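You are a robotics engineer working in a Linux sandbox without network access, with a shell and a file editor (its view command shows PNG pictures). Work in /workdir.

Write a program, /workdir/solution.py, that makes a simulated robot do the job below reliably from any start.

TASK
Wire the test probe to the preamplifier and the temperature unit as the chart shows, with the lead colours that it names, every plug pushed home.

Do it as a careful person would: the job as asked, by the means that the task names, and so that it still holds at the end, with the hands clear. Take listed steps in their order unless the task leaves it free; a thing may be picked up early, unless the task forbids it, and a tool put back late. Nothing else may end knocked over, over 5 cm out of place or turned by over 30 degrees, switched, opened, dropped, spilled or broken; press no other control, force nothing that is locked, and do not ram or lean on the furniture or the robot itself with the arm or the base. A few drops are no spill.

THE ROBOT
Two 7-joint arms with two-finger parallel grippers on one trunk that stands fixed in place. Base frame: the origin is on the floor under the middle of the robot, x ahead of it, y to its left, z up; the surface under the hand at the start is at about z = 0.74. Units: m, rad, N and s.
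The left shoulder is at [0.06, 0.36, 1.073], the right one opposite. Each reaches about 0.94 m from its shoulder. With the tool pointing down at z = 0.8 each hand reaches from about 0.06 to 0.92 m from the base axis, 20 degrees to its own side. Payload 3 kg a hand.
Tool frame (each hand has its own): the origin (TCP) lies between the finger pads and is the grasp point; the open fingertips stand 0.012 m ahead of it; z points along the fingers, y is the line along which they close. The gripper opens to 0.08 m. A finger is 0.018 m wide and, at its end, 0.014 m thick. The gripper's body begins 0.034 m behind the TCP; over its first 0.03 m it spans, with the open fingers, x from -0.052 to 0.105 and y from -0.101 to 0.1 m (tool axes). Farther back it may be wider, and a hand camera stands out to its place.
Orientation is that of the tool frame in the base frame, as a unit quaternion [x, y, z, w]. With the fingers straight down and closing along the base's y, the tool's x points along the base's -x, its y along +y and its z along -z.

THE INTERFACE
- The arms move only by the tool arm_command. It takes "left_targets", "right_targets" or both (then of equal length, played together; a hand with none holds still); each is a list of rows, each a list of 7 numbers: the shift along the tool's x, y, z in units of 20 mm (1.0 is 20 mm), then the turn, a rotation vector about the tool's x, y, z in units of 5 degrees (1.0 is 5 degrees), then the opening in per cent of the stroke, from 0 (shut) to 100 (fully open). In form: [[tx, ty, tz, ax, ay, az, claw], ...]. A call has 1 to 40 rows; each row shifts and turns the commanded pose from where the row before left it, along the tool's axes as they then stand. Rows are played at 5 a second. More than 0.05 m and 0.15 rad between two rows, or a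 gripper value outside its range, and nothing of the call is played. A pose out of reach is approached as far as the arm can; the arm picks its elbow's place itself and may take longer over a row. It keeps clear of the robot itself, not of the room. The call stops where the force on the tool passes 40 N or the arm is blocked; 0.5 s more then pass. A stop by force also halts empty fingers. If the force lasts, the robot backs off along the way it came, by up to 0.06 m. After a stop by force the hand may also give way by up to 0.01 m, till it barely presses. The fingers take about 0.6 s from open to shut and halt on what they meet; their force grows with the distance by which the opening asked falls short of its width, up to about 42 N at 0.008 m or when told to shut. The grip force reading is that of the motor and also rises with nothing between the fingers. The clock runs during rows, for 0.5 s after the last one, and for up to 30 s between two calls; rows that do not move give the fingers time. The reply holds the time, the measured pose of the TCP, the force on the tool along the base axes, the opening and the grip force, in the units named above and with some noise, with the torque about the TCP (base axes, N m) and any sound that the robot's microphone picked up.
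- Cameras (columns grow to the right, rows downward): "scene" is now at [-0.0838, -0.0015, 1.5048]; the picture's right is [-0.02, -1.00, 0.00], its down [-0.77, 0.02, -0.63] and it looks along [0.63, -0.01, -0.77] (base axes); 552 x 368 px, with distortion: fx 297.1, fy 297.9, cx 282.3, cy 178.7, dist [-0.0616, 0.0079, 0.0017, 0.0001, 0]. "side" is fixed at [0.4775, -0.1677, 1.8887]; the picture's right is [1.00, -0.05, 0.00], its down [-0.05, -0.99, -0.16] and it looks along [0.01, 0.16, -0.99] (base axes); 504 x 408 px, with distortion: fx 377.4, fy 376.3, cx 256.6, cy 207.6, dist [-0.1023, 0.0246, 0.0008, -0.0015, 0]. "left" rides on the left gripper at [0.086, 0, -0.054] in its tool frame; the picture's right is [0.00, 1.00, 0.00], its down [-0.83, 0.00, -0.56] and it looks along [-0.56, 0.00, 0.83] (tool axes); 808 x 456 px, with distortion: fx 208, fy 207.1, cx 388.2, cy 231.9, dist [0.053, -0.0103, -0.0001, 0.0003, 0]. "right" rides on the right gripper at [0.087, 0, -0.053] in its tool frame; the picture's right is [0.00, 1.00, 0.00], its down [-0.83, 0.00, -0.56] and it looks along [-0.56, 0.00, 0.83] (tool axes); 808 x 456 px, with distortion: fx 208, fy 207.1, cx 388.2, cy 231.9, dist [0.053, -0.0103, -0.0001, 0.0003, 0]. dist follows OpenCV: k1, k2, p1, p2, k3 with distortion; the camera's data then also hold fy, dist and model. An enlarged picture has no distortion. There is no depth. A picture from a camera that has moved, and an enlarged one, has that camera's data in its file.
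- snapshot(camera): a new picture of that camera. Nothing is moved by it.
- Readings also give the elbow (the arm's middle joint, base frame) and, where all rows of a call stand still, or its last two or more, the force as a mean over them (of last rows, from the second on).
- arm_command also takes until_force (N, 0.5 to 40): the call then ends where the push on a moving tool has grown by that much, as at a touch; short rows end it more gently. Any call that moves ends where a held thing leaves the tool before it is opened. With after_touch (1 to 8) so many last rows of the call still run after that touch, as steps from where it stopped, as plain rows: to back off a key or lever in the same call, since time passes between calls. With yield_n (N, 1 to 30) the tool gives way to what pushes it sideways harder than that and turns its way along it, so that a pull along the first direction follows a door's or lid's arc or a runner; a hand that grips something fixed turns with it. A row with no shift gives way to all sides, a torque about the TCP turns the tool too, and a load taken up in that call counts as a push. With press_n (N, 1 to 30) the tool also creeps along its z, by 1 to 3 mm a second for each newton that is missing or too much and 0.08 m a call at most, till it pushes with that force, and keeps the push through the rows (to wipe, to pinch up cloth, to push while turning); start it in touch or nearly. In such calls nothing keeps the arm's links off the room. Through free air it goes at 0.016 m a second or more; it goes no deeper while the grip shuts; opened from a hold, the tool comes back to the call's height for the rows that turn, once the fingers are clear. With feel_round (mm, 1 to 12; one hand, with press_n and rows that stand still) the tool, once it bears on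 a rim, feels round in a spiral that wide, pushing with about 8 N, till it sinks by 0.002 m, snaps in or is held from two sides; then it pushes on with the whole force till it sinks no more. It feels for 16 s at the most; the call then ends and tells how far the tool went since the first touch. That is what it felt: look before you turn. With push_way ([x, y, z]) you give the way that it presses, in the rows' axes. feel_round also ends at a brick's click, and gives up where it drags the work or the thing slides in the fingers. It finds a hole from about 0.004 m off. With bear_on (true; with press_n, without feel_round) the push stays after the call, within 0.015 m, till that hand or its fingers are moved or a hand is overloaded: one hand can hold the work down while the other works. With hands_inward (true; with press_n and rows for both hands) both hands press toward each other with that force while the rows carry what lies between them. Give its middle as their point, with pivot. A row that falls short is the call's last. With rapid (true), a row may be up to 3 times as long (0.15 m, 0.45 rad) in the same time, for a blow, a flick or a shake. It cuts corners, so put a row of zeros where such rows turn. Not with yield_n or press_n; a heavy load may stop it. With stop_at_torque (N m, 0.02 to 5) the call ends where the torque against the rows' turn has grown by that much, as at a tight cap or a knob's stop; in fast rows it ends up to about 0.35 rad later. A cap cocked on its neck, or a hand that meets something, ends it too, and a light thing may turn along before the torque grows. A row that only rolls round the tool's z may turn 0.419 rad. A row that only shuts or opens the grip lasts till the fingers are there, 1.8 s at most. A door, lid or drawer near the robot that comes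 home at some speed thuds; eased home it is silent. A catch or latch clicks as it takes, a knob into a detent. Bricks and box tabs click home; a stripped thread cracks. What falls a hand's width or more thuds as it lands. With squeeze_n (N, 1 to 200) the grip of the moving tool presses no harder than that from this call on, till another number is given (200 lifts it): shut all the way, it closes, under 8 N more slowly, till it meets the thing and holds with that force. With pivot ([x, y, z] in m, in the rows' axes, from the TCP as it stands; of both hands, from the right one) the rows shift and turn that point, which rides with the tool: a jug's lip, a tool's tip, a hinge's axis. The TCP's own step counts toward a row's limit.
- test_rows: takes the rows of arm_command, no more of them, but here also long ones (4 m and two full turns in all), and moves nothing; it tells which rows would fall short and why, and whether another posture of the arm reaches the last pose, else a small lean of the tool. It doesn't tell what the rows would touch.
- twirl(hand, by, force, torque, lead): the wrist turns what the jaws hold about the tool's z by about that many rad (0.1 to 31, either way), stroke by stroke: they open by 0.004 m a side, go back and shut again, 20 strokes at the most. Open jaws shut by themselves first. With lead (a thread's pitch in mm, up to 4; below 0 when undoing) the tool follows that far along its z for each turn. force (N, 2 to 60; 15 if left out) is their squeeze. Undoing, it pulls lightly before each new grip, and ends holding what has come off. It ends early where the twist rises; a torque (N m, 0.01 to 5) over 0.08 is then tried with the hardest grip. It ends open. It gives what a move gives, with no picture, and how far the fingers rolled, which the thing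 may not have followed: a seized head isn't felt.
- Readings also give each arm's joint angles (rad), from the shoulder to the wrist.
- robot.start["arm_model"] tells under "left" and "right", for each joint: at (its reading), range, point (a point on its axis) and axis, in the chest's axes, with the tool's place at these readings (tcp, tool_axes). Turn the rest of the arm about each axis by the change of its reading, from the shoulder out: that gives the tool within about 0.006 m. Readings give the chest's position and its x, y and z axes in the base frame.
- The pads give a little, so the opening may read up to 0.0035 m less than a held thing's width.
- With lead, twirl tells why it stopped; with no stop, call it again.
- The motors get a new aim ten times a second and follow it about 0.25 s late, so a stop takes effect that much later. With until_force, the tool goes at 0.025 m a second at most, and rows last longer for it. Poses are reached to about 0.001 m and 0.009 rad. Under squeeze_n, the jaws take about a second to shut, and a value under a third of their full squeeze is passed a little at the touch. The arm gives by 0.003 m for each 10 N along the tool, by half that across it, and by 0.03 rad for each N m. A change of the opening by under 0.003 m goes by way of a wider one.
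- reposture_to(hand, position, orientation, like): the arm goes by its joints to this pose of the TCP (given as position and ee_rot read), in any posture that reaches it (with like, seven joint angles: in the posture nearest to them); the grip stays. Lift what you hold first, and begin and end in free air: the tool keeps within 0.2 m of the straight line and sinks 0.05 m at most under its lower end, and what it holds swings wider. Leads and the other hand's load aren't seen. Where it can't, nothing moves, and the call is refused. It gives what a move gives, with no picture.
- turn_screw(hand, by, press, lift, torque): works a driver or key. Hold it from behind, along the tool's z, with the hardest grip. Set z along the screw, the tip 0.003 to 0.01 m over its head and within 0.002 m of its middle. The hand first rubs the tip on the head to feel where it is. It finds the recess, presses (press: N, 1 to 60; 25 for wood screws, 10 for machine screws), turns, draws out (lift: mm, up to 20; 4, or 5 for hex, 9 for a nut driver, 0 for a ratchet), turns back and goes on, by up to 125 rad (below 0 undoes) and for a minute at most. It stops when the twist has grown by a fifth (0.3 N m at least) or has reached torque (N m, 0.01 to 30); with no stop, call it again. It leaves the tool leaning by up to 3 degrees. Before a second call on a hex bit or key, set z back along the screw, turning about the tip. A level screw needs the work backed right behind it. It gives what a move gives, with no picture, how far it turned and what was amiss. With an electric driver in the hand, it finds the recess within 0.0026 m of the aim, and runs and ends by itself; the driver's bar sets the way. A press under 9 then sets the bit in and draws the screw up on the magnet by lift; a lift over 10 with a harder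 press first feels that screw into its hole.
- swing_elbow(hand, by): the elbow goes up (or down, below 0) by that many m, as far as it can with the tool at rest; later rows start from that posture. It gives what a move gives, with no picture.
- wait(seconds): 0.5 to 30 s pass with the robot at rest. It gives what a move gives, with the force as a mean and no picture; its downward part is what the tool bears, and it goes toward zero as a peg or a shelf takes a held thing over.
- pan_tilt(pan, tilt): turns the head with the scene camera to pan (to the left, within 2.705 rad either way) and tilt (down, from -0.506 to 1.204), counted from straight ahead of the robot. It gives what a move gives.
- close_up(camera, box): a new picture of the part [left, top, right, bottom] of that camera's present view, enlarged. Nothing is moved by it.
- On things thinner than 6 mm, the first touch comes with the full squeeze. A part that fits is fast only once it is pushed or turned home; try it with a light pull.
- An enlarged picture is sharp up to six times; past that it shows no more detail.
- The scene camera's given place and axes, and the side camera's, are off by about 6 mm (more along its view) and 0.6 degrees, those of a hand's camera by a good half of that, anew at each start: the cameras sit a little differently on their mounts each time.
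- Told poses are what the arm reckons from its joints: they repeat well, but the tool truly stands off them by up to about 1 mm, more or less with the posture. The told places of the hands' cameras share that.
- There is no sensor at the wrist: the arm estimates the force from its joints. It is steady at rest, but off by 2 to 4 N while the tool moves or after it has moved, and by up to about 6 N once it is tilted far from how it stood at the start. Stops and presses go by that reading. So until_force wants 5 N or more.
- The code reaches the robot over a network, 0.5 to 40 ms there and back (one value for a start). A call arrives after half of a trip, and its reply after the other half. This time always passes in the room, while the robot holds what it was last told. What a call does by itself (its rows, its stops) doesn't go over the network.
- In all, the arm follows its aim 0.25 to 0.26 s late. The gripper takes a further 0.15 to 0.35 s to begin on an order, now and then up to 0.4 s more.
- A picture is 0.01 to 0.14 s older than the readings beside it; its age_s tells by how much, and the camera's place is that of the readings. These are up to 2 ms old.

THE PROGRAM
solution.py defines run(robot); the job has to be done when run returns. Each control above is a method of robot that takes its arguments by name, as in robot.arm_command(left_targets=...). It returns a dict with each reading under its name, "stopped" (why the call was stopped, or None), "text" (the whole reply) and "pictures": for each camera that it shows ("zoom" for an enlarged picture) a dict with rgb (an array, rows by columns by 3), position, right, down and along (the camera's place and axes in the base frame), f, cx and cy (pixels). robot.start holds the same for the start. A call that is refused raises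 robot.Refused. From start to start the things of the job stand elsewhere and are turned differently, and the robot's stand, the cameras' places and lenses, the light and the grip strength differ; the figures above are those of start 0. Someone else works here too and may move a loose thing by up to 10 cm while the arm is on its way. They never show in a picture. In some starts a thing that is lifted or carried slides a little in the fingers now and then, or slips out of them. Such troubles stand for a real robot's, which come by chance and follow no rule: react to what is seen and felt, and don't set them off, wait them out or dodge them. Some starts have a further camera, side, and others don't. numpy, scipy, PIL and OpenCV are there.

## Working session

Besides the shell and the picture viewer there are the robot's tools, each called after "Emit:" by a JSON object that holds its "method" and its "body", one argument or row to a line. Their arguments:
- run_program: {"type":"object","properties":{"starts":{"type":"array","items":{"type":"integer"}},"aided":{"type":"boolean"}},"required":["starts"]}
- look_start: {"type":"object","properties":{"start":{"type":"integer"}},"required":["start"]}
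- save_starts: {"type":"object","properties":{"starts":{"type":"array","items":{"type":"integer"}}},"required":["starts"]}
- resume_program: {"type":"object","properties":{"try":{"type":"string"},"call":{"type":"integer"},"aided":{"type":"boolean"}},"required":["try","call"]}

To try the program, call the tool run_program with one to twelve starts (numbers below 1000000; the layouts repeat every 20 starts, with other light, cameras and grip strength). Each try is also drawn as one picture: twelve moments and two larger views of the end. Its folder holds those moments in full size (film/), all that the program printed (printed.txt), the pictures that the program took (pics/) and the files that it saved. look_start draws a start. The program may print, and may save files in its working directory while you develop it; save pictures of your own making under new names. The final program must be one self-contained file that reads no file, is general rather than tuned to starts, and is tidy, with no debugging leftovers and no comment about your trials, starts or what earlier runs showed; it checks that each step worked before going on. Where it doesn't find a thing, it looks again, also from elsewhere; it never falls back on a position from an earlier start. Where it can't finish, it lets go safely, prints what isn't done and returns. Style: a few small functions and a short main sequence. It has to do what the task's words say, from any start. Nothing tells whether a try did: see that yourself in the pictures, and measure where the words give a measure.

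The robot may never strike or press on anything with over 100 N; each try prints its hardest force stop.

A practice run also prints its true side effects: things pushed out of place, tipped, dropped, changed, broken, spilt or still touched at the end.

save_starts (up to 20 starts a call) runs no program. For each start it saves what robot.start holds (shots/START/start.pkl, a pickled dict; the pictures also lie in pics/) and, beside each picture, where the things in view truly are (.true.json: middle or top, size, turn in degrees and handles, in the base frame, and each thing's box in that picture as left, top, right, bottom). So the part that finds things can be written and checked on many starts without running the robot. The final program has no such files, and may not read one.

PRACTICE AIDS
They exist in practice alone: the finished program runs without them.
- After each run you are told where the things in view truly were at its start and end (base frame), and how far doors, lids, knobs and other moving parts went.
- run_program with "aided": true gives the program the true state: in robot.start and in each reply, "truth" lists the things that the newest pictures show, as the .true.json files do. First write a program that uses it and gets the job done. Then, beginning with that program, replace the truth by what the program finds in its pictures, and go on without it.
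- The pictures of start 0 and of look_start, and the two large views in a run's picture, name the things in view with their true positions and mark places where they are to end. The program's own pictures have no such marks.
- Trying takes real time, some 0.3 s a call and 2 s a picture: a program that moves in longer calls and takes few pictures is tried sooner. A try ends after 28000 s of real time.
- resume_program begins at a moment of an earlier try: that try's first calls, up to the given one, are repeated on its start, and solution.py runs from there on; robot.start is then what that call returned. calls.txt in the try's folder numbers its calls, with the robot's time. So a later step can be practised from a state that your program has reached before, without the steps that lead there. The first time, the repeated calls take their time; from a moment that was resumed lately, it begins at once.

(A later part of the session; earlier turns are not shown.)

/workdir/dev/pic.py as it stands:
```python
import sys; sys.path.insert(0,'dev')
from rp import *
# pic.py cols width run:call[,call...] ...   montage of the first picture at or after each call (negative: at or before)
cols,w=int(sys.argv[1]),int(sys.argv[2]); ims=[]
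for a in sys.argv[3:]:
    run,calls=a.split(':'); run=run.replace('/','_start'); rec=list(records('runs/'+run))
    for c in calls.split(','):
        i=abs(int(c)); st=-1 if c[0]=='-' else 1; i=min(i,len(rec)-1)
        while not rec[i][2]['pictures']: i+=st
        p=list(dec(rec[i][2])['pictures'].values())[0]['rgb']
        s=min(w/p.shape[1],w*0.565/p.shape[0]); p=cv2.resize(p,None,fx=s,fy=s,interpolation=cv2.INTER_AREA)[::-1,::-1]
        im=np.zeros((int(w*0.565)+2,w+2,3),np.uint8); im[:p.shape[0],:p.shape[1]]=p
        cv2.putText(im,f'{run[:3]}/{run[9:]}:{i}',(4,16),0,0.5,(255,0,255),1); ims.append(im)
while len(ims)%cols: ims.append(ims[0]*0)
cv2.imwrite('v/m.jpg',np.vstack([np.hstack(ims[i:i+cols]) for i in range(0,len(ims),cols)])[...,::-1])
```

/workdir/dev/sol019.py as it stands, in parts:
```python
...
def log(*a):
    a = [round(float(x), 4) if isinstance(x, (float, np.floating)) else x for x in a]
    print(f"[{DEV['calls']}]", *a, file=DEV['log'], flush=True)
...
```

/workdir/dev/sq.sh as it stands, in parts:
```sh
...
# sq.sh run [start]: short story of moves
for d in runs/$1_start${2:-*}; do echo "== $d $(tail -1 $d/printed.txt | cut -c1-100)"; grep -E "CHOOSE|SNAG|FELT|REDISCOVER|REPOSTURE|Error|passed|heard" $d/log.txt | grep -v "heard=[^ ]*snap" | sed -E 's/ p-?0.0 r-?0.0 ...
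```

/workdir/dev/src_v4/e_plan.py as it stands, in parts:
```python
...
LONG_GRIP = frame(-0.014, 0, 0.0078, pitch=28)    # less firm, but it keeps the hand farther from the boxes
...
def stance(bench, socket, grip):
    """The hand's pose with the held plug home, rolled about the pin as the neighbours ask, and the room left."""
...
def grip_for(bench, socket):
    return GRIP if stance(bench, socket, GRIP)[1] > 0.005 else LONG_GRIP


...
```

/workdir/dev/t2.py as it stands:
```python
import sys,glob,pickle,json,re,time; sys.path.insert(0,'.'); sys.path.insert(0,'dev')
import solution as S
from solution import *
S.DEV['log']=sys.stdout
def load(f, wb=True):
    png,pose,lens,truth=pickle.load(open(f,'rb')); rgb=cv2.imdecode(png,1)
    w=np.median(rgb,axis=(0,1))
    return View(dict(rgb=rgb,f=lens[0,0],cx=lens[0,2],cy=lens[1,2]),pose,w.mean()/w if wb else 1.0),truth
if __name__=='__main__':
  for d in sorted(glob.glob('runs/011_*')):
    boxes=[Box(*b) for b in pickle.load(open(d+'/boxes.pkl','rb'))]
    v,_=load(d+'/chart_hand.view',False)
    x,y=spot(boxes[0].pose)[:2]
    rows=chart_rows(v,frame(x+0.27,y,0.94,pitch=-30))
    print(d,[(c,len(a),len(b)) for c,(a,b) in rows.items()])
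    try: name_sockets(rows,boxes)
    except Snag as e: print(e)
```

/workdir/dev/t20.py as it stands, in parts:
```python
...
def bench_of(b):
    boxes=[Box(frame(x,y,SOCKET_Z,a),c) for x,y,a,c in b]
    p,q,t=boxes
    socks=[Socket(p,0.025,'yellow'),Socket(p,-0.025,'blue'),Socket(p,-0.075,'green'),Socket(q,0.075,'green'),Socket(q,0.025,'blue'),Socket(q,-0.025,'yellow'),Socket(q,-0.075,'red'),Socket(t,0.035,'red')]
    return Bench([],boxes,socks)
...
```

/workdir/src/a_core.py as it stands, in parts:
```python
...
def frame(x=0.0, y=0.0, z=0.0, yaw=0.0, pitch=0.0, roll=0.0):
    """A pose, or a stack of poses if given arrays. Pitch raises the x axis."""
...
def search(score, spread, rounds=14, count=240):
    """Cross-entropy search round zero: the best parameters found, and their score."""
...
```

View /workdir/v/m.jpg

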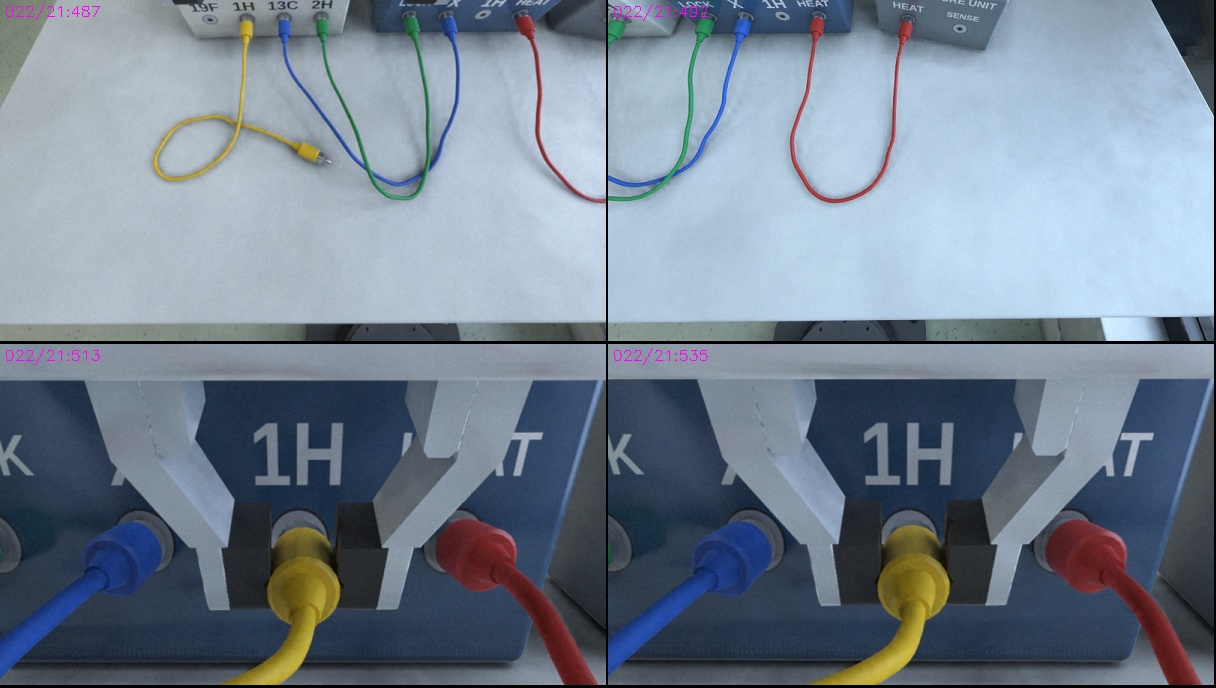

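```bash
cd /workdir; cat > dev/ins.py <<'E'
import re,glob,sys
for d in sorted(sum([glob.glob(f'runs/{r}_start*') for r in sys.argv[2:]],[])):
    L=open(d+'/log.txt').read().splitlines()
    for i,l in enumerate(L):
        if ' STANCE ' in l and float(l.split()[-1])<float(sys.argv[1]):
            ps=[];snap=False
            for m in L[i+1:i+140]:
                if re.search('CHOOSE|SIGHT|SNAG',m): break
                if '] push' in m: ps.append(m.split()[2]+':'+str(round(float(m.split()[3]))))
                snap|='snap' in m
            s=L[i-1].split()
            print(d[5:],s[0],'slip',s[4],s[6],s[-3:] and s[-1],re.search(r'p\S+ r\S+',l)[0],l.split()[-1],'SNAP' if snap else 'no',' '.join(ps[3:12]))
E
python3 dev/ins.py 0.0045 019 021 022 | grep -v start35 | cut -c1-170; awk '{n=substr($1,2)+0} n>=559 && n<=730' runs/022_start21/log.txt | grep -E "SURVEY|PLACE|LAID|CLUTTER|cand"| sed -E 's/ p-?0.0 r-?0.0//g; s/0\.7480 //g' | cut -c1-140 | head -20; python3 dev/pic.py 2 606 022_start21:-568,-620,-632,-698
```

```text
[568] cand yellow (0.6461 0.3262 y2.6) 0.1823
[568] cand yellow (0.4379 0.2231 y112.5) 0.1073
[573] cand yellow (0.4759 0.2010 y-168.9) 0.1241
[573] SURVEY  17
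[574] PLACE yellow (0.4899 0.1393 y0.0) 1.0089
[588] LAID (0.440 0.225 0.961 y-180 t92) (0.362 0.166 0.749 y-70 t95)
[619] cand yellow (0.6451 0.3271 y1.1) 0.181
[619] cand yellow (0.3851 0.2133 y-15.4) 0.2122
[624] cand yellow (0.3851 0.2135 y-16.7) 0.2048
[624] SURVEY y(0.3851 0.2133 y-15.4 ) 27
[631] CLUTTER 0.0864
[640] cand yellow (0.6395 0.3106 y1.7) 0.1807
[640] cand yellow (0.3857 0.2131 y-14.9) 0.2275
[645] SURVEY y(0.3857 0.2131 y-14.9 ) 27
[646] PLACE yellow (0.4699 0.2293 y0.0) 1.9851
[651] CLUTTER 0.0617
[662] cand yellow (0.6414 0.3180 y1.8) 0.1815
[662] cand yellow (0.3859 0.2128 y-15.8) 0.2172
[667] SURVEY y(0.3859 0.2128 y-15.8 ) 25
[673] CLUTTER 0.0957Traceback (most recent call last):
  File "/workdir/dev/ins.py", line 5, in <module>
    if ' STANCE ' in l and float(l.split()[-1])<float(sys.argv[1]):
                           ~~~~~^^^^^^^^^^^^^^^
ValueError: could not convert string to float: 'slipped'
```

View /workdir/v/m.jpg

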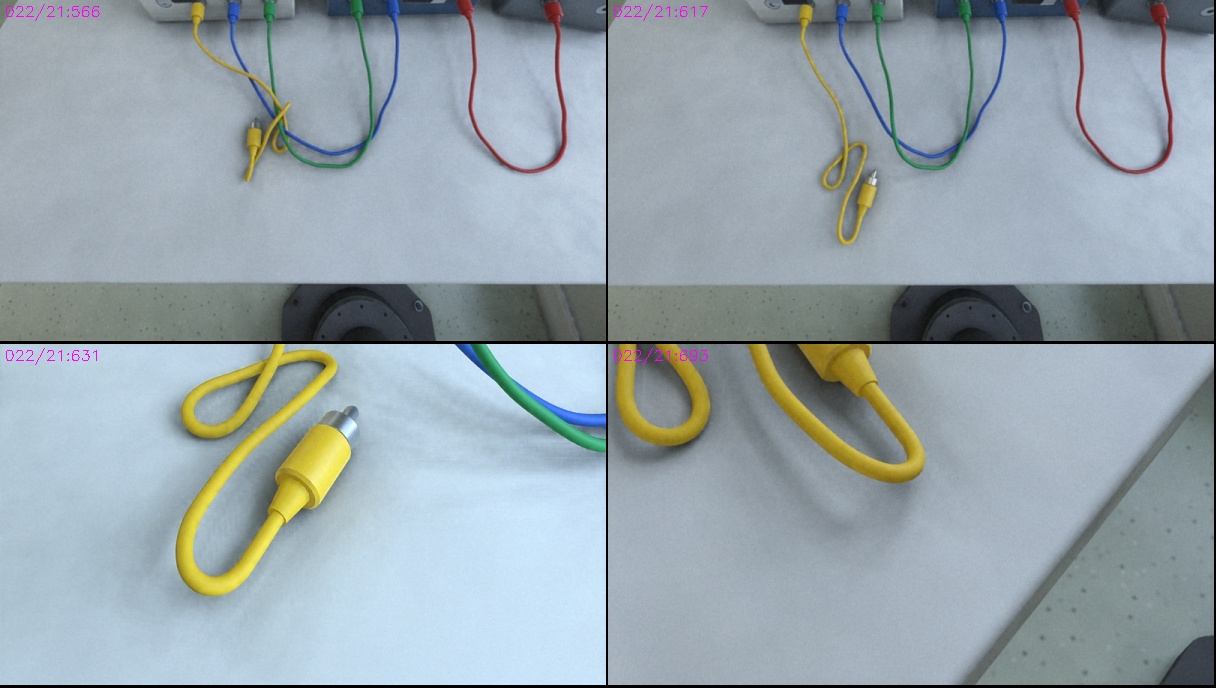

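```bash
cd /workdir; sed -i "s/if ' STANCE ' in l and float/if ' STANCE ' in l and l[-1].isdigit() and float/" dev/ins.py; python3 dev/ins.py 0.0045 019 021 022 | grep -v start35 | cut -c1-170; grep -B4 "SNAG something is in the way" runs/0{19,2?}_*/log.txt | grep stopped | sed -E 's/runs.//; s/.log.txt//; s/err=\[[^]]*\]//; s/stopped in (row [0-9]+).*/\1/' | cut -c1-190; cat runs/0{19,21,22}_*/log.txt | grep SNAG | cut -d' ' -f3-9 | sort | uniq -c | sort -rn; cat runs/0{19,21,22}_*/log.txt | grep -c CHOOSE
```

```text
021_start19 [182] slip 0.0017 p3.0 tilt92 p21.3 r41.4) 0.0013 SNAP 9.0:4 7.9:5 6.6:8 6.0:9 5.8:11 5.0:12 3.6:9 2.5:9 1.4:8
021_start19 [545] slip -0.0001 p6.0 tilt91 p19.5 r-0.0) 0.0039 SNAP 9.1:0 6.9:0 5.6:2 3.9:4 2.8:6 2.1:8 1.6:8 -0.3:7 -1.1:7
021_start19 [673] slip 0.0020 p12.0 tilt97 p13.5 r0.0) 0.0 no 8.8:-1 7.8:2 7.1:5 6.3:10 5.7:13 5.3:13 4.4:11 4.3:11 3.3:15
021_start19 [698] slip 0.0016 p8.0 tilt93 p15.0 r-0.0) 0.0008 no 8.7:2 7.0:0 5.9:4 5.4:7 5.2:8 5.0:12 4.8:12 4.3:14 4.0:14
022_start20 [286] slip 0.0017 p4.0 tilt93 p21.5 r0.0) 0.0038 SNAP 8.4:-2 7.4:2 6.0:4 5.6:6 4.3:9 4.0:9 2.3:8 2.2:7 0.8:8
022_start21 [513] slip 0.0012 p12.0 tilt99 p13.5 r0.0) 0.0008 no 9.3:-1 7.4:1 7.1:7 7.1:9 7.0:13 6.4:14 6.3:14 5.1:14
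022_start21 [535] slip 0.0010 p11.0 tilt98 p12.0 r0.0) 0.0003 no 9.1:2 7.3:4 7.1:11 6.9:12 6.8:12 6.2:15 6.1:16 5.1:14
022_start23 [161] slip -0.0010 p-1.0 tilt90 p23.0 r-0.0) 0.0043 SNAP 9.9:5 8.6:7 8.4:8 7.7:7 7.5:9 6.0:9 4.6:9 3.4:8 3.3:9
022_start23 [437] slip 0.0034 p4.0 tilt95 p21.5 r-0.0) 0.0029 SNAP 9.5:2 8.3:4 7.8:6 6.9:9 4.9:7 3.5:9 3.4:9 2.7:9 2.6:11
022_start23 [809] slip -0.0009 p8.0 tilt99 p17.5 r0.0) 0.0042 SNAP 9.5:0 8.1:2 6.6:5 5.8:8 5.3:9 3.8:8 2.6:7 1.2:6 0.8:8
022_start23 [880] slip 0.0047 p19.0 tilt88 p6.5 r-0.0) -0.0054 no 
022_start23 [996] slip -0.0005 p9.0 tilt97 p16.5 r0.0) 0.0034 SNAP 9.4:-1 7.6:-2 6.1:0 5.2:1 5.2:1 4.4:5 3.5:7 3.0:9 1.3:7
022_start36 [184] slip 0.0009 p4.0 tilt90 p21.5 r0.0) 0.0043 SNAP 8.9:2 7.3:3 6.1:5 4.7:7 4.6:8 3.5:12 2.0:8 0.6:8 -0.0:8
022_start37 [479] slip 0.0002 p3.0 tilt92 p27.0 r11.2) 0.0003 SNAP 9.4:-1 7.6:2 6.4:3 4.9:6 4.4:8 4.1:9 3.7:10 1.7:8 0.9:7
022_start38 [80] slip 0.0012 p4.0 tilt92 p22.7 r32.8) 0.003 SNAP 9.0:-1 7.3:2 6.5:3 5.1:7 4.2:8 3.9:10 2.4:8 1.8:8 1.1:8
019_start19-[636]    t=1137.7 r (0.5311 0.0004 0.7569 y-15.1 p0.1 r0.0)  F=[ 0.8 -0.7  0.8] w=0.012 q=[-1.4, -1.4, 1.9, 1.9, 1.6, 1.2, 0.2] row 5
019_start19-[659]    t=1167.4 r (0.4787 -0.0153 0.7593 y74.8 p0.1 r-0.4)  F=[0.3 0.6 3.7] w=0.0118 q=[-1.3, -1.2, 2.0, 2.1, 1.4, 1.0, -1.4] row 5
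019_start19-[682]    t=1195.0 r (0.4798 -0.0230 0.7601 y85.2 p0.1 r-0.2)  F=[-1.7 -0.2  1.9] w=0.0124 q=[-1.3, -1.1, 2.0, 2.1, 1.4, 1.0, -1.6] row 5
019_start19-[705]    t=1222.6 r (0.4805 -0.0252 0.7599 y-95.2 p-0.2 r-0.1)  F=[-0.8 -0.9  1.7] w=0.0118 q=[-1.2, -1.4, 1.9, 2.1, 1.6, 1.3, 1.5] row 5
019_start19-[728]    t=1253.0 r (0.4869 -0.0558 0.7601 y120.0 p-0.0 r0.0)  F=[-1.1 -0.1  2.4] w=0.0128 q=[-1.6, -0.8, 2.3, 2.2, 1.1, 0.6, -2.2] row 5
019_start19-[752]    t=1283.5 r (0.4798 -0.0269 0.7562 y90.3 p-0.1 r-0.4)  F=[-1.3  0.8  3.7] w=0.0118 q=[-1.5, -0.9, 2.2, 2.1, 1.2, 0.8, -1.7] row 4
019_start19-[775]    t=1312.5 r (0.4838 -0.0531 0.7604 y115.0 p-0.2 r0.0)  F=[-0.2 -1.2  1.7] w=0.012 q=[-1.6, -0.8, 2.3, 2.2, 1.1, 0.6, -2.1] row 5
019_start19-[798]    t=1342.8 r (0.4924 -0.0663 0.7603 y-44.9 p0.1 r0.1)  F=[ 0.4 -1.1  3.1] w=0.0126 q=[-1.3, -1.4, 1.9, 2.2, 1.6, 1.2, 0.5] row 4
019_start19-[821]    t=1372.8 r (0.4966 -0.0706 0.7598 y144.8 p0.3 r-0.3)  F=[-0.5 -0.6  3. ] w=0.0118 q=[-1.7, -0.8, 2.4, 2.2, 1.0, 0.6, -2.6] row 5
019_start19-[845]    t=1406.2 r (0.4921 -0.0652 0.7566 y-44.8 p-0.2 r0.4)  F=[-0.8 -1.   0.9] w=0.012 q=[-1.3, -1.4, 1.9, 2.2, 1.6, 1.2, 0.5] row 5
019_start19-[869]    t=1440.3 r (0.4823 -0.0557 0.7565 y-65.0 p-0.2 r0.7)  F=[ 0.4 -0.2  2.6] w=0.0126 q=[-1.2, -1.4, 1.9, 2.2, 1.6, 1.2, 0.9] row 5
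019_start19-[892]    t=1468.7 r (0.5236 -0.0007 0.7567 y-5.0 p-0.1 r0.1)  F=[ 1.1 -1.3  2.6] w=0.012 q=[-1.4, -1.4, 1.9, 1.9, 1.5, 1.2, -0.0] row 5
019_start19-[916]    t=1498.1 r (0.4894 -0.0675 0.7566 y-50.1 p0.1 r0.3)  F=[ 0.7 -0.1  2.1] w=0.012 q=[-1.2, -1.4, 1.9, 2.2, 1.6, 1.2, 0.6] row 5
019_start19-[940]    t=1528.5 r (0.4825 -0.0584 0.7566 y-65.3 p0.3 r0.3)  F=[ 0.1 -0.7  1.9] w=0.0128 q=[-1.2, -1.4, 1.9, 2.2, 1.6, 1.2, 0.9] row 5
019_start19-[964]    t=1558.0 r (0.5251 -0.0018 0.7567 y-10.0 p-0.3 r-0.1)  F=[-0.5  0.4  2.6] w=0.012 q=[-1.4, -1.4, 1.9, 1.9, 1.5, 1.2, 0.1] row 5
019_start19-[988]    t=1587.5 r (0.4884 -0.0681 0.7566 y-49.8 p0.1 r0.3)  F=[ 0.5 -0.7  2.1] w=0.012 q=[-1.2, -1.4, 1.9, 2.2, 1.6, 1.2, 0.6] row 5
019_start19-[1012]    t=1617.1 r (0.4791 -0.0455 0.7565 y-80.2 p0.2 r0.6)  F=[-0.5  0.   0.8] w=0.0126 q=[-1.2, -1.4, 1.9, 2.2, 1.6, 1.2, 1.2] row 5
019_start19-[1036]    t=1645.8 r (0.4772 -0.0350 0.7564 y89.8 p0.0 r-0.6)  F=[0.  0.8 2.3] w=0.012 q=[-1.5, -0.9, 2.2, 2.2, 1.2, 0.7, -1.7] row 5
019_start19-[1060]    t=1675.3 r (0.5411 -0.0072 0.7567 y-20.3 p-0.1 r0.3)  F=[ 0.5 -1.7  1.3] w=0.012 q=[-1.4, -1.3, 2.0, 1.9, 1.5, 1.1, 0.2] row 5
019_start5-[450]    t=722.5 l (0.4579 0.1642 0.7564 y-10.2 p0.0 r-0.2)  F=[1.7 1.  0.1] w=0.012 q=[0.1, 0.4, 0.2, 2.5, -0.5, 0.2, 0.6] row 5
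022_start21-[697]    t=1167.4 l (0.3485 0.2215 0.7567 y-19.7 p0.1 r-0.1)  F=[0.4 0.9 2.7] w=0.0127 q=[0.4, 0.3, -0.1, 2.9, -0.5, -0.0, 0.4] row 4
022_start23-[311]    t=482.8 l (0.5046 0.0797 0.7589 y-1.9 p23.3 r0.3)  F=[ 2.1 -0.7  3.7] w=0.0288 q=[-0.1, 0.6, 0.5, 2.2, -1.8, 0.4, 2.0] row 4
022_start23-[909]    t=1527.8 l (0.3512 0.1728 0.7563 y-50.1 p0.1 r0.0)  F=[0.6 0.1 3.1] w=0.012 q=[0.3, 0.3, 0.1, 2.8, -0.8, 0.1, 0.3] row 4
     23 something is in the way of the
     15 the right arm did not arrive (stopped
     12 there is no room for the hand
     11 another lead is in the way of
      4 the fingers did not close on the
      3 the left arm did not arrive (out
      2 the plug did not go in
      1 the plug is no longer there
      1 the fingers did not close on a
229
```

```bash
cd /workdir; source dev/sh.fn; sh 022_start23 1010 1024 | cut -c1-170; sh 022_start23 1058 1070 | cut -c1-170; python3 dev/pic.py 2 606 022_start23:-1030,-1041,-1064,-1218
```

```text
[1010] t=1700.6 l (0.5539 0.2575 0.7925 y1.7 p17.7 r-1.3) F=[-7.1 -1.8 0.9] w=0.0146 q=[-2.2, -0.8, 2.2, 2.2, -1.6, -0.6, 2.1] 
[1011] t=1701.8 l (0.5551 0.2576 0.7927 y1.7 p17.7 r-1.3) F=[-6.9 -2.9 2. ] w=0.0146 q=[-2.2, -0.8, 2.2, 2.2, -1.6, -0.6, 2.1] heard=snap
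[1012] t=1702.9 l (0.5556 0.2576 0.7927 y1.7 p17.7 r-1.3) F=[-7. -2.8 1.9] w=0.0146 q=[-2.2, -0.8, 2.2, 2.2, -1.6, -0.6, 2.1] 
[1013] t=1704.0 l (0.5560 0.2577 0.7930 y1.7 p17.7 r-1.2) F=[-10.3 -2.6 0. ] w=0.0146 q=[-2.2, -0.8, 2.2, 2.2, -1.7, -0.6, 2.1] 
[1014] t=1704.8 l (0.5560 0.2576 0.7929 y1.9 p17.7 r-1.2) F=[-3.4 -0.6 -0.1] w=0.0146 q=[-2.2, -0.8, 2.2, 2.2, -1.7, -0.6, 2.1] 
[1015] t=1706.1 l (0.5563 0.2576 0.7932 y1.9 p18.2 r-1.2) F=[ 1.2 -0.8 1.6] w=0.0258 q=[-2.2, -0.8, 2.2, 2.2, -1.6, -0.6, 2.1] 
[1016] t=1707.0 l (0.5521 0.2584 0.8046 y1.9 p18.2 r-1.2) F=[ 2.3 -0.4 1.7] w=0.0258 q=[-2.2, -0.8, 2.1, 2.2, -1.7, -0.6, 2.1] left hand out of reach, approached as far a
[1017] t=1709.1 l (0.5522 0.2584 0.8045 y1.9 p18.2 r-1.2) F=[ 1.6 -0.4 1.3] w=0.0358 q=[-2.2, -0.8, 2.1, 2.2, -1.7, -0.6, 2.1] 
[1018] t=1710.3 l (0.5427 0.2608 0.8265 y1.5 p18.8 r-1.3) F=[ 1.2 0.8 -0.4] w=0.0358 q=[-2.1, -0.7, 2.1, 2.2, -1.7, -0.6, 2.1] left hand out of reach, approached as far a
[1018] SNAG the left arm did not arrive (out of reach)
[1019] t=1711.0 l (0.5413 0.2613 0.8368 y1.7 p19.3 r-1.8) F=[-0.5 -1.5 0. ] w=0.0358 q=[-2.1, -0.7, 2.1, 2.3, -1.7, -0.6, 2.1] left hand out of reach, approached as far a
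[1019] SNAG the left arm did not arrive (out of reach)
[1020] t=1711.7 l (0.5401 0.2622 0.8470 y1.3 p19.8 r-1.8) F=[ 1.1 -0.2 0.5] w=0.0358 q=[-2.1, -0.7, 2.0, 2.3, -1.7, -0.6, 2.1] left hand out of reach, approached as far a
[1020] SNAG the left arm did not arrive (out of reach)
[1022] REPOSTURE (0.4198 0.4300 1.0999 y0.0 p-0.1 r0.1) [-0.2, -0.6, 0.0, 2.6, 0.0, 1.2, -0.2]
[1023] t=1718.0 l (0.4199 0.4300 1.0999 y0.0 p-0.1 r0.1) F=[ 0.9 -0.7 1.4] w=0.0795 q=[-0.2, -0.6, 0.0, 2.6, 0.0, 1.2, -0.2] 

[1059] t=1755.1 l (0.4646 0.1742 1.0595 y-2.3 p22.8 r0.0) F=[0.7 0.9 0.5] w=0.0496 q=[-0.0, -0.5, 0.5, 2.7, 0.1, 0.5, 0.3] 
[1060] t=1757.9 l (0.4630 0.1742 0.8721 y-2.4 p22.8 r-0.2) F=[ 0.2 -0.7 0.8] w=0.0496 q=[-1.5, -0.2, 1.9, 2.8, -0.4, -0.1, 0.9] 
[1061] CLUTTER 0.0586
[1062] t=1761.9 l (0.4670 0.1770 0.8001 y-1.9 p23.0 r-0.2) F=[0.2 1. 1.3] w=0.0496 q=[-2.0, -0.5, 2.4, 2.7, -0.4, -0.3, 0.9] 
[1063] MEASURE (0.4698 0.1745 0.7530 y-16.7 p4.6 r-0.0) 0.2227 clutter 0.0556 T[ 3.5 1.7 -5.3] y-0 tilt89
[1064] t=1763.4 l (0.4626 0.1767 0.7804 y-0.7 p27.6 r-1.5) F=[ 0.1 -0.4 0.5] w=0.0286 q=[-1.9, -0.6, 2.4, 2.7, -0.3, -0.5, 1.0] 
[1065] t=1764.2 l (0.4615 0.1772 0.7797 y-1.3 p27.6 r-1.3) F=[ 0.3 -0.5 1.8] w=0.0286 q=[-1.9, -0.6, 2.4, 2.7, -0.3, -0.5, 1.0] 
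[1066] t=1765.7 l (0.4624 0.1774 0.7649 y-1.2 p27.6 r-1.5) F=[ 0.5 -0.3 6.7] w=0.028 q=[-1.9, -0.7, 2.4, 2.7, -0.3, -0.6, 1.0] 
[1067] t=1767.3 l (0.4617 0.1770 0.7608 y-1.1 p27.7 r-1.6) F=[ 1. 0.8 10.1] w=0.0283 q=[-1.9, -0.7, 2.4, 2.7, -0.3, -0.6, 1.0] 
[1068] t=1769.6 l (0.4620 0.1759 0.7677 y-1.1 p27.7 r-2.1) F=[-0.5 -1.2 28.1] w=0.0098 q=[-1.9, -0.7, 2.4, 2.7, -0.3, -0.6, 1.0] 
[1069] t=1772.2 l (0.4625 0.1775 0.7699 y-1.0 p27.7 r-2.1) F=[0.8 0.2 1.1] w=0.026 q=[-1.9, -0.7, 2.4, 2.7, -0.3, -0.6, 1.0] 
[1070] t=1774.2 l (0.4503 0.1778 0.8718 y-1.3 p27.1 r-1.6) F=[ 1.1 -0.4 2.4] w=0.026 q=[-1.4, -0.3, 1.8, 2.9, -0.2, -0.2, 0.8] 
[1070] SNAG the fingers did not close on the one thing
```

View /workdir/v/m.jpg

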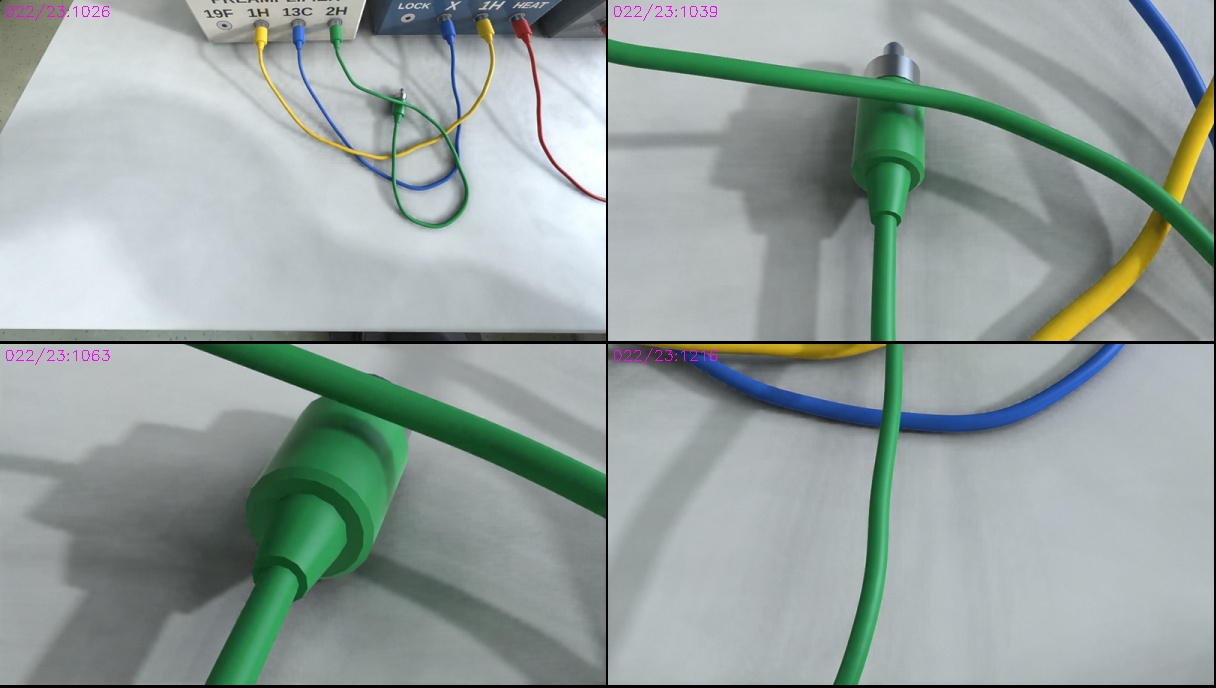

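```bash
cd /workdir; cat > dev/t26.py <<'E'
import sys; sys.path.insert(0,'dev')
from t20 import *
for n in sorted(L,key=int):
    b=bench_of(L[n]); out=''
    for i,s in enumerate(b.sockets):
        for o in b.sockets: o.wired=o is not s
        g=grip_for(b,s); h,m=stance(b,s,g); roll=np.degrees(np.arcsin((inv(s.pose)@h)[2,1]))
        if m<0.0055 or abs(roll)>1: out+=f'  s{i} {"L" if g is LONG_GRIP else "G"} r{roll:.0f} {m*1000:.1f}'
        if i==7 and abs(roll)>15:
            p=s.box.pose
            for t in (6,12,18):
                s.box.pose=p@frame(0.075,0.045,0,t)@frame(-0.075,-0.045)
                g=grip_for(b,s); h,m=stance(b,s,g); roll=np.degrees(np.arcsin((inv(s.pose)@h)[2,1]))
                out+=f' -> {t}: r{roll:.0f} {m*1000:.1f}'
            s.box.pose=p
    print(n,out)
E
python3 dev/t26.py; grep -hE "temperature unit|preamp|test probe" runs/022_start38/printed.txt | head; python3 dev/pic.py 2 606 022_start35:41,157
```

```text
0   s2 L r-8 4.6  s7 L r18 5.6 -> 6: r16 6.4 -> 12: r12 8.0 -> 18: r0 6.3
1 
2   s3 L r4 8.0  s7 L r12 8.0
3 
4   s3 L r-2 2.6
5   s7 L r26 4.9 -> 6: r18 5.6 -> 12: r14 7.2 -> 18: r0 6.3
6   s3 L r10 0.2  s7 L r36 4.9 -> 6: r30 4.9 -> 12: r26 4.9 -> 18: r16 6.2
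7   s7 L r16 6.4 -> 6: r12 8.0 -> 12: r0 6.2 -> 18: r0 6.3
8   s7 L r18 5.3 -> 6: r14 7.2 -> 12: r6 5.0 -> 18: r0 6.3
9 
10   s3 L r0 4.7  s7 L r36 4.9 -> 6: r30 4.9 -> 12: r26 4.9 -> 18: r18 5.6
11   s2 L r-10 -1.3  s7 L r14 7.2
12 
13 
14   s2 L r-10 1.1  s7 L r22 4.9 -> 6: r14 6.6 -> 12: r14 7.2 -> 18: r10 8.0
15   s7 L r40 -3.1 -> 6: r38 1.5 -> 12: r36 4.9 -> 18: r32 4.9
16   s3 L r8 5.0
17   s3 L r10 1.4  s4 G r2 5.9
18   s2 L r2 6.9  s7 L r32 4.9 -> 6: r26 4.9 -> 12: r18 5.5 -> 18: r14 7.0
19   s3 L r8 4.0  s7 L r38 1.9 -> 6: r34 4.9 -> 12: r28 4.9 -> 18: r24 4.9
```

View /workdir/v/m.jpg

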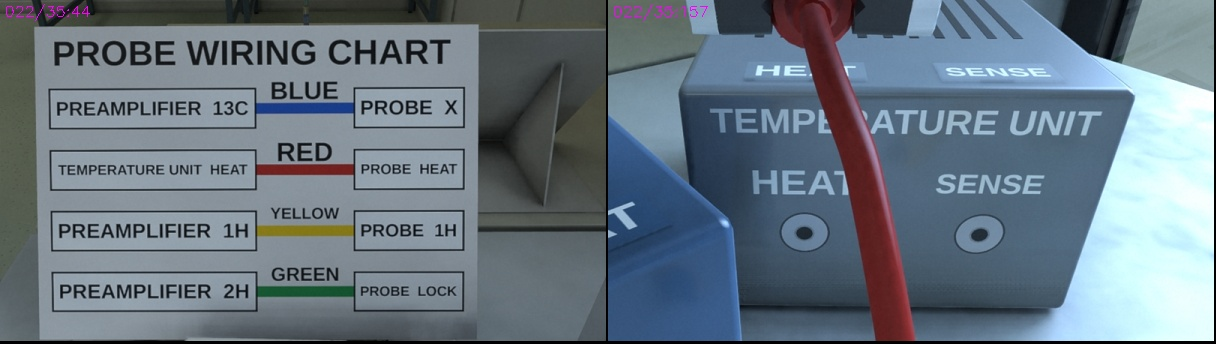

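```bash
cd /workdir; cat > dev/order.py <<'E'
import re,glob,sys,os
for d in sorted(sum([glob.glob(f'runs/{r}_start*') for r in sys.argv[1:]],[])):
    if not os.path.exists(d+'/log.txt'): continue
    out=''
    for l in open(d+'/log.txt'):
        m=re.search(r'CHOOSE \S+ (\w+) (\S+) (\w+)',l)
        if m: out+=' '+(m[3][0].upper() if m[2] in('plug','LONG') else m[3][0]+('R' if m[2]=='RESTART' else 'c'))
        if ' SNAG ' in l: out+='!'
        if ' FELT ' in l: out+='f'
        if ' REDISCOVER ' in l: out+='M'
        if ' NUDGE ' in l: out+=' n'
        if 'passed its limit' in l and 'SNAG' not in l: out+='#'
    t=re.findall(r't=([0-9.]+)',open(d+'/log.txt').read())
    print(d[5:],out[:130],'|',open(d+'/printed.txt').read().strip().splitlines()[-1:],t[-1:])
E
python3 dev/order.py 016 019 021 022; cat dev/land.py | head -30
```

```text
016_start10  rc rc rc#! rc#f#! rc! yc yc bc bc gc#! rc#f#! rc! gcf gcM# rc rc#! rc rc rc#! rc rc#! rc! rc rc! rc rc rc rc rc rc rc rc | ['Not done: these leads are not wired: red'] ['2362.9']
016_start11  rc rc ycf yc bc bc gc gc | ['wired 8 moves 0 snags'] ['773.2']
016_start4  rc rc ycf yc bc! bc bc gc! gc gc | ['wired 10 moves 2 snags'] ['1122.4']
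016_start5  rc! yc yc yc bc bc rc##! gc gc rc rc rc!!!!!!!!!!!!!!!!!!!!! | ['Not done: these leads are not wired: red'] ['1375.9']
016_start6  rc rc! rc##! rc!!!!!!!!!!!!! yc yc rc rc##! bc! bc bc rc! rc! gc! rc rc#! gc gc gc rc | ['Not done: these leads are not wired: red'] ['1642.0']
016_start7  rc##! yc yc gcf! rc! gc gc rcf! rc rc bc bc | ['wired 12 moves 4 snags'] ['1261.6']
016_start8  rc rc yc yc bc bc gc gc | ['wired 8 moves 0 snags'] ['787.7']
016_start9  rc rc yc yc bc bc gc! gc gc | ['wired 9 moves 1 snags'] ['799.2']
019_start10  R R Y Y B B gc G gc# G | ['wired 10 moves 0 snags'] ['919.2']
019_start12  R R Y B B G gc G Y | ['wired 9 moves 0 snags'] ['850.4']
019_start13  R R Y Y B B G G | ['wired 8 moves 0 snags'] ['787.8']
019_start19  R R! R! R! Rf B B G yc Y yc yc Y gc! gc! gc! gc! gc! gc! gc! gc! gc! gc! gc! gc! gc! gc! gc! gc! gc! gc! gc! | ['Not done: these leads are not wired: green'] ['1681.9']
019_start5  R R Y Y B B G gc! G | ['wired 9 moves 1 snags'] ['817.8']
019_start6  R R Y Y B B gc G G | ['wired 9 moves 0 snags'] ['873.5']
021_start14  R rR R B bR B G gR G yc Y yR Y | ['wired 13 moves 0 snags'] ['1352.4']
021_start19  R rR R B bR B G gR G Y yR Y! Y! Y! bRf B | ['wired 17 moves 3 snags'] ['1612.3']
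022_start20  R R Y Y B B gc gc! G G | ['wired 10 moves 1 snags'] ['902.7']
022_start21  R R B B G G Y yR Y##! yR Y! yc! Y! yc! Y | ['wired 15 moves 5 snags'] ['1266.7']
022_start22  R R Y Y G! bc B B gc G G | ['wired 11 moves 1 snags'] ['1034.7']
022_start23  R R B B Y! yc! Gf gR gR gR Y yc gc! gc! yR G! yc! yR Y! G! yc! Y gR!!! G! G! gR gR G! gc! gR | ['Not done: these leads are not wired: green'] ['2138.4']
022_start35  R rc R#! R#! R! R! R! R#! R#! R! R#! R! R! R! R#! R#! Y Y R#! G G B B R! R! R! R! rRf R! R! R! R#! | ['Not done: these leads are not wired: red'] ['2343.5']
022_start36  R R Y Y B B G G | ['wired 8 moves 0 snags'] ['819.0']
022_start37  R R Y Y B B G gc G | ['wired 9 moves 0 snags'] ['857.2']
022_start38  R R Y Y B B G G | ['wired 8 moves 0 snags'] ['805.1']
import sys,re,glob,numpy as np
rows=[]
for run in sys.argv[1:]:
  for d in sorted(glob.glob(f'runs/{run}_start*')):
    L=open(d+'/log.txt').read().splitlines(); place=None; cur=None; seen=set()
    for l in L:
        if ' PLACE ' in l: place=[float(x) for x in re.search(r'\((\S+) (\S+)',l).groups()]
        if 'CHOOSE' in l:
            t=l.split(); col=t[5]; m=re.findall(r'\((\S+) (\S+) \S+ y(\S+)',l)
            if cur and cur.get('done') is not None: cur['next']=t[4][:5]+t[5][0]; rows.append(cur)
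            cur=None
            if len(m)==2 and col not in seen: cur=dict(run=d[5:].replace('_start','/'),col=col,hand=t[3][0],place=place,sock=[float(x) for x in m[1]],grab=[float(x) for x in m[0]])
        if cur and 'SNAG' in l: cur=None
        if cur and 'LAID' in l:
            ps=[[float(x) for x in p] for p in re.findall(r'\((\S+) (\S+) (\S+) y(\S+) t(\S+?)\)',l)]
            cur['laid']=min(ps,key=lambda p:p[2]) if ps else None
        if cur and 'SURVEY' in l:
            seen.add(cur['col'])
            ps=re.findall(cur['col'][0]+r'\((\S+) (\S+) \S+ y(\S+) \)',l); cur['done']=[float(x) for x in ps[0]] if ps else []
for r in rows:
    s=np.array(r['sock'][:2]); p=np.array(r['place'])-s; sg=np.sign(p[1])
    o=f"{r['run']:7s}{r['col'][0]} {r['hand']} {'+' if sg>0 else '-'} plan {p[0]*100:4.0f} {p[1]*sg*100:3.0f}"
    if r.get('laid'): o+=f" laid {(r['laid'][0]-s[0])*100:4.0f} {(r['laid'][1]-s[1])*sg*100:3.0f} z{(r['laid'][2]-.748)*100:3.0f} y{r['laid'][3]*sg:4.0f} t{r['laid'][4]:3.0f}"
    if r['done']: o+=f" end {(r['done'][0]-s[0])*100:4.0f} {(r['done'][1]-s[1])*sg*100:3.0f} y{r['done'][2]*sg:4.0f}"
    print(o,r['next'])
```

```bash
cd /workdir; python3 dev/land.py 019 021 022 | sort -k2,2 -s | cut -c1-110
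```

```text
019/5  b l - plan   -9   9 laid   -7  10 z  1 y 167 t 60 end   -7   8 y  12 plugb
019/6  b l - plan   -7  14 laid   -7  14 z  1 y 169 t 53 end   -7  12 y  26 plugb
019/5  g r + plan   -9   8 laid   -7   9 z  1 y 163 t 60 end   -8   8 y   4 cableg
019/6  g l - plan  -17  18 laid  -16  17 z  1 y-143 t 49 end  -17  15 y 108 LONGg
019/5  r r + plan  -21  10 laid  -20   9 z  1 y 152 t 60 end  -20   7 y  14 plugr
019/6  r l - plan   -8   9 laid   -7   9 z  1 y 167 t 56 end   -8   8 y  15 LONGr
019/5  y l - plan  -12  26 laid  -11  27 z  1 y 173 t 53 end  -11  25 y  54 plugy
019/6  y l - plan   -7  24 laid   -6  24 z  1 y 163 t 53 end   -6  22 y  40 plugy
019/10 b r + plan  -11  12 laid  -11  15 z  1 y-151 t 54 end  -13  14 y  78 plugb
019/12 b l - plan   -9  12 laid  -10  11 z  1 y 158 t 60 end  -10  10 y   7 plugb
019/13 b l - plan   -9  12 laid   -8  12 z  1 y 168 t 54 end   -8  10 y  23 plugb
019/19 b l - plan  -13  21 laid  -12  21 z  1 y-173 t 53 end  -14  18 y  88 plugb
021/14 b l - plan  -13  14 laid  -14  14 z  0 y   1 t 90 end  -13  13 y  17 RESTAb
021/19 b l - plan  -15  18 laid  -23  19 z  1 y-145 t 52 end  -23  19 y -35 RESTAb
022/20 b l - plan   -9  14 laid  -10  14 z  0 y  -0 t 90 end  -10  13 y  -6 plugb
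022/21 b l - plan  -10  18 laid  -12  18 z  0 y  31 t 90 end  -12  17 y  33 plugb
022/22 b l - plan   -7  14 laid   -8  16 z  0 y  -6 t 89 end   -8  15 y -12 plugb
022/23 b l - plan   -9  13 laid   -9  13 z  0 y  19 t 90 end   -9  13 y  20 plugb
022/35 b r + plan  -18  24 laid  -18  24 z  0 y  54 t 90 end  -17  23 y  56 plugb
022/36 b l - plan   -9  10 laid  -10   9 z  0 y  -1 t 89 end  -10   8 y  -9 plugb
022/37 b l - plan   -9  10 laid  -10  10 z  0 y  -0 t 90 end  -10  10 y  -6 plugb
022/38 b l - plan   -9   9 laid  -10   9 z  0 y   3 t 88 end  -10   8 y -10 plugb
019/10 g r + plan  -19  19 laid  -18  18 z  1 y  49 t 50 end  -18  16 y 107 cableg
019/12 g l - plan  -18  25 laid  -16  25 z  1 y-150 t 60 end  -15  24 y  73 cableg
019/13 g r - plan  -17  18 laid  -16  18 z  1 y-163 t 54 end  -16  16 y  66 plugg
019/19 g r + plan  -17  12 laid  -16  11 z  1 y-174 t 54 end   -9  16 y  64 cabley
021/14 g r + plan  -13  21 laid  -22  20 z  0 y  20 t 90 end  -21  20 y  60 RESTAg
021/19 g r + plan  -20  12 laid  -20  11 z  0 y  24 t 90 end  -19  11 y  67 RESTAg
022/20 g l + plan  -18  19 laid  -18  16 z  0 y  39 t 85 end  -17  16 y  70 LONGg
022/21 g r - plan  -12   9 laid  -12   8 z  0 y -75 t 87 end  -12   8 y   5 plugg
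022/22 g l - plan  -12   8 laid  -11  11 z  0 y-176 t 89 end  -11  11 y -10 LONGg
022/23 g r - plan  -11   8 laid  -12   8 z  0 y   1 t 90 RESTAg
022/35 g r + plan   -9   9 laid  -10   7 z  0 y  12 t 84 end  -10   6 y -15 plugg
022/36 g r + plan  -19  22 laid  -19  21 z  0 y-149 t 90 end  -19  20 y  62 plugg
022/37 g r - plan  -17  19 laid  -20  26 z  7 y-164 t 10 end  -22  28 y  64 cableg
022/38 g r + plan  -17  20 laid  -17  20 z  0 y   4 t 90 end  -16  19 y  47 LONGg
019/10 r r - plan   -9  14 laid   -9  13 z  1 y-169 t 55 end  -11  12 y  70 LONGr
019/12 r r - plan  -10  17 laid   -8  17 z  1 y-171 t 54 end  -10  16 y  73 plugr
019/13 r r + plan  -12  12 laid  -10  13 z  1 y 168 t 55 end  -10  11 y  22 plugr
019/19 r r - plan  -11  18 laid  -10  18 z  1 y-173 t 54 end  -12  16 y  81 LONGr
021/14 r r + plan  -13  12 laid  -22  12 z  0 y   2 t 90 end  -21  13 y  42 RESTAr
021/19 r r - plan  -11  18 laid  -18  18 z  0 y  49 t 90 end  -17  18 y  67 RESTAr
022/20 r r + plan  -13  19 laid  -22  18 z  0 y  18 t 90 end  -22  19 y  48 plugr
022/21 r r + plan  -10  11 laid   -9  14 z  0 y   6 t 90 end   -9  13 y   2 plugr
022/22 r r + plan  -14  10 laid  -22   9 z  0 y   4 t 90 end  -20  11 y  42 plugr
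022/23 r r + plan  -11  11 laid  -20  10 z  0 y   4 t 90 end  -20  12 y  39 plugr
022/35 r r - plan   -8  12 laid   -9  12 z  0 y  21 t 90 end   -9  12 y  20 cabler
022/36 r r + plan  -16  22 laid  -17  23 z  0 y  14 t 90 end  -17  22 y  52 plugr
022/37 r r + plan   -8  24 laid   -7  29 z  0 y  32 t 90 end   -7  28 y  42 plugr
022/38 r r + plan  -21  13 laid  -22  11 z  0 y  -8 t 90 end  -20  14 y  32 plugr
019/10 y r + plan  -11  20 laid  -10  20 z  1 y-163 t 57 end  -10  19 y  60 plugy
019/12 y l - plan   -9  26 laid  -13  26 z  2 y-152 t  9 end  -14  28 y -78 plugb
019/13 y l - plan   -9  25 laid   -9  26 z  1 y 171 t 60 end   -9  24 y  39 plugy
019/19 y r + plan  -19  25 laid  -18  26 z  1 y 158 t 53 end   -9  36 y  70 cabley
021/14 y r + plan  -15  28 laid  -13  30 z  0 y  18 t 90 end  -13  29 y  53 RESTAy
021/19 y r + plan  -17  22 laid  -15  12 z  7 y-171 t 18 end  -12  12 y 121 RESTAy
022/20 y l - plan   -9  28 laid  -10  28 z  0 y  14 t 90 end  -10  27 y  40 plugy
022/21 y l - plan  -18   8 laid  -19   7 z  0 y-164 t 90 end  -17   8 y 116 RESTAy
022/22 y l - plan   -7  24 laid   -8  23 z  0 y   7 t 90 end   -7  23 y  24 plugy
022/23 y l - plan  -17  26 laid  -20  23 z  0 y  19 t 90 end  -19  23 y  46 cabley
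022/35 y r + plan  -12  17 laid  -13  16 z  0 y  30 t 90 end  -13  16 y  34 plugy
022/36 y r + plan  -11  18 laid  -12  17 z  0 y  30 t 90 end  -12  17 y  30 plugy
022/37 y r + plan  -11  18 laid  -13  18 z  0 y   2 t 90 end  -12  17 y  25 plugy
022/38 y r + plan  -10  19 laid  -11  19 z  0 y   2 t 90 end  -11  18 y  33 plugy
```

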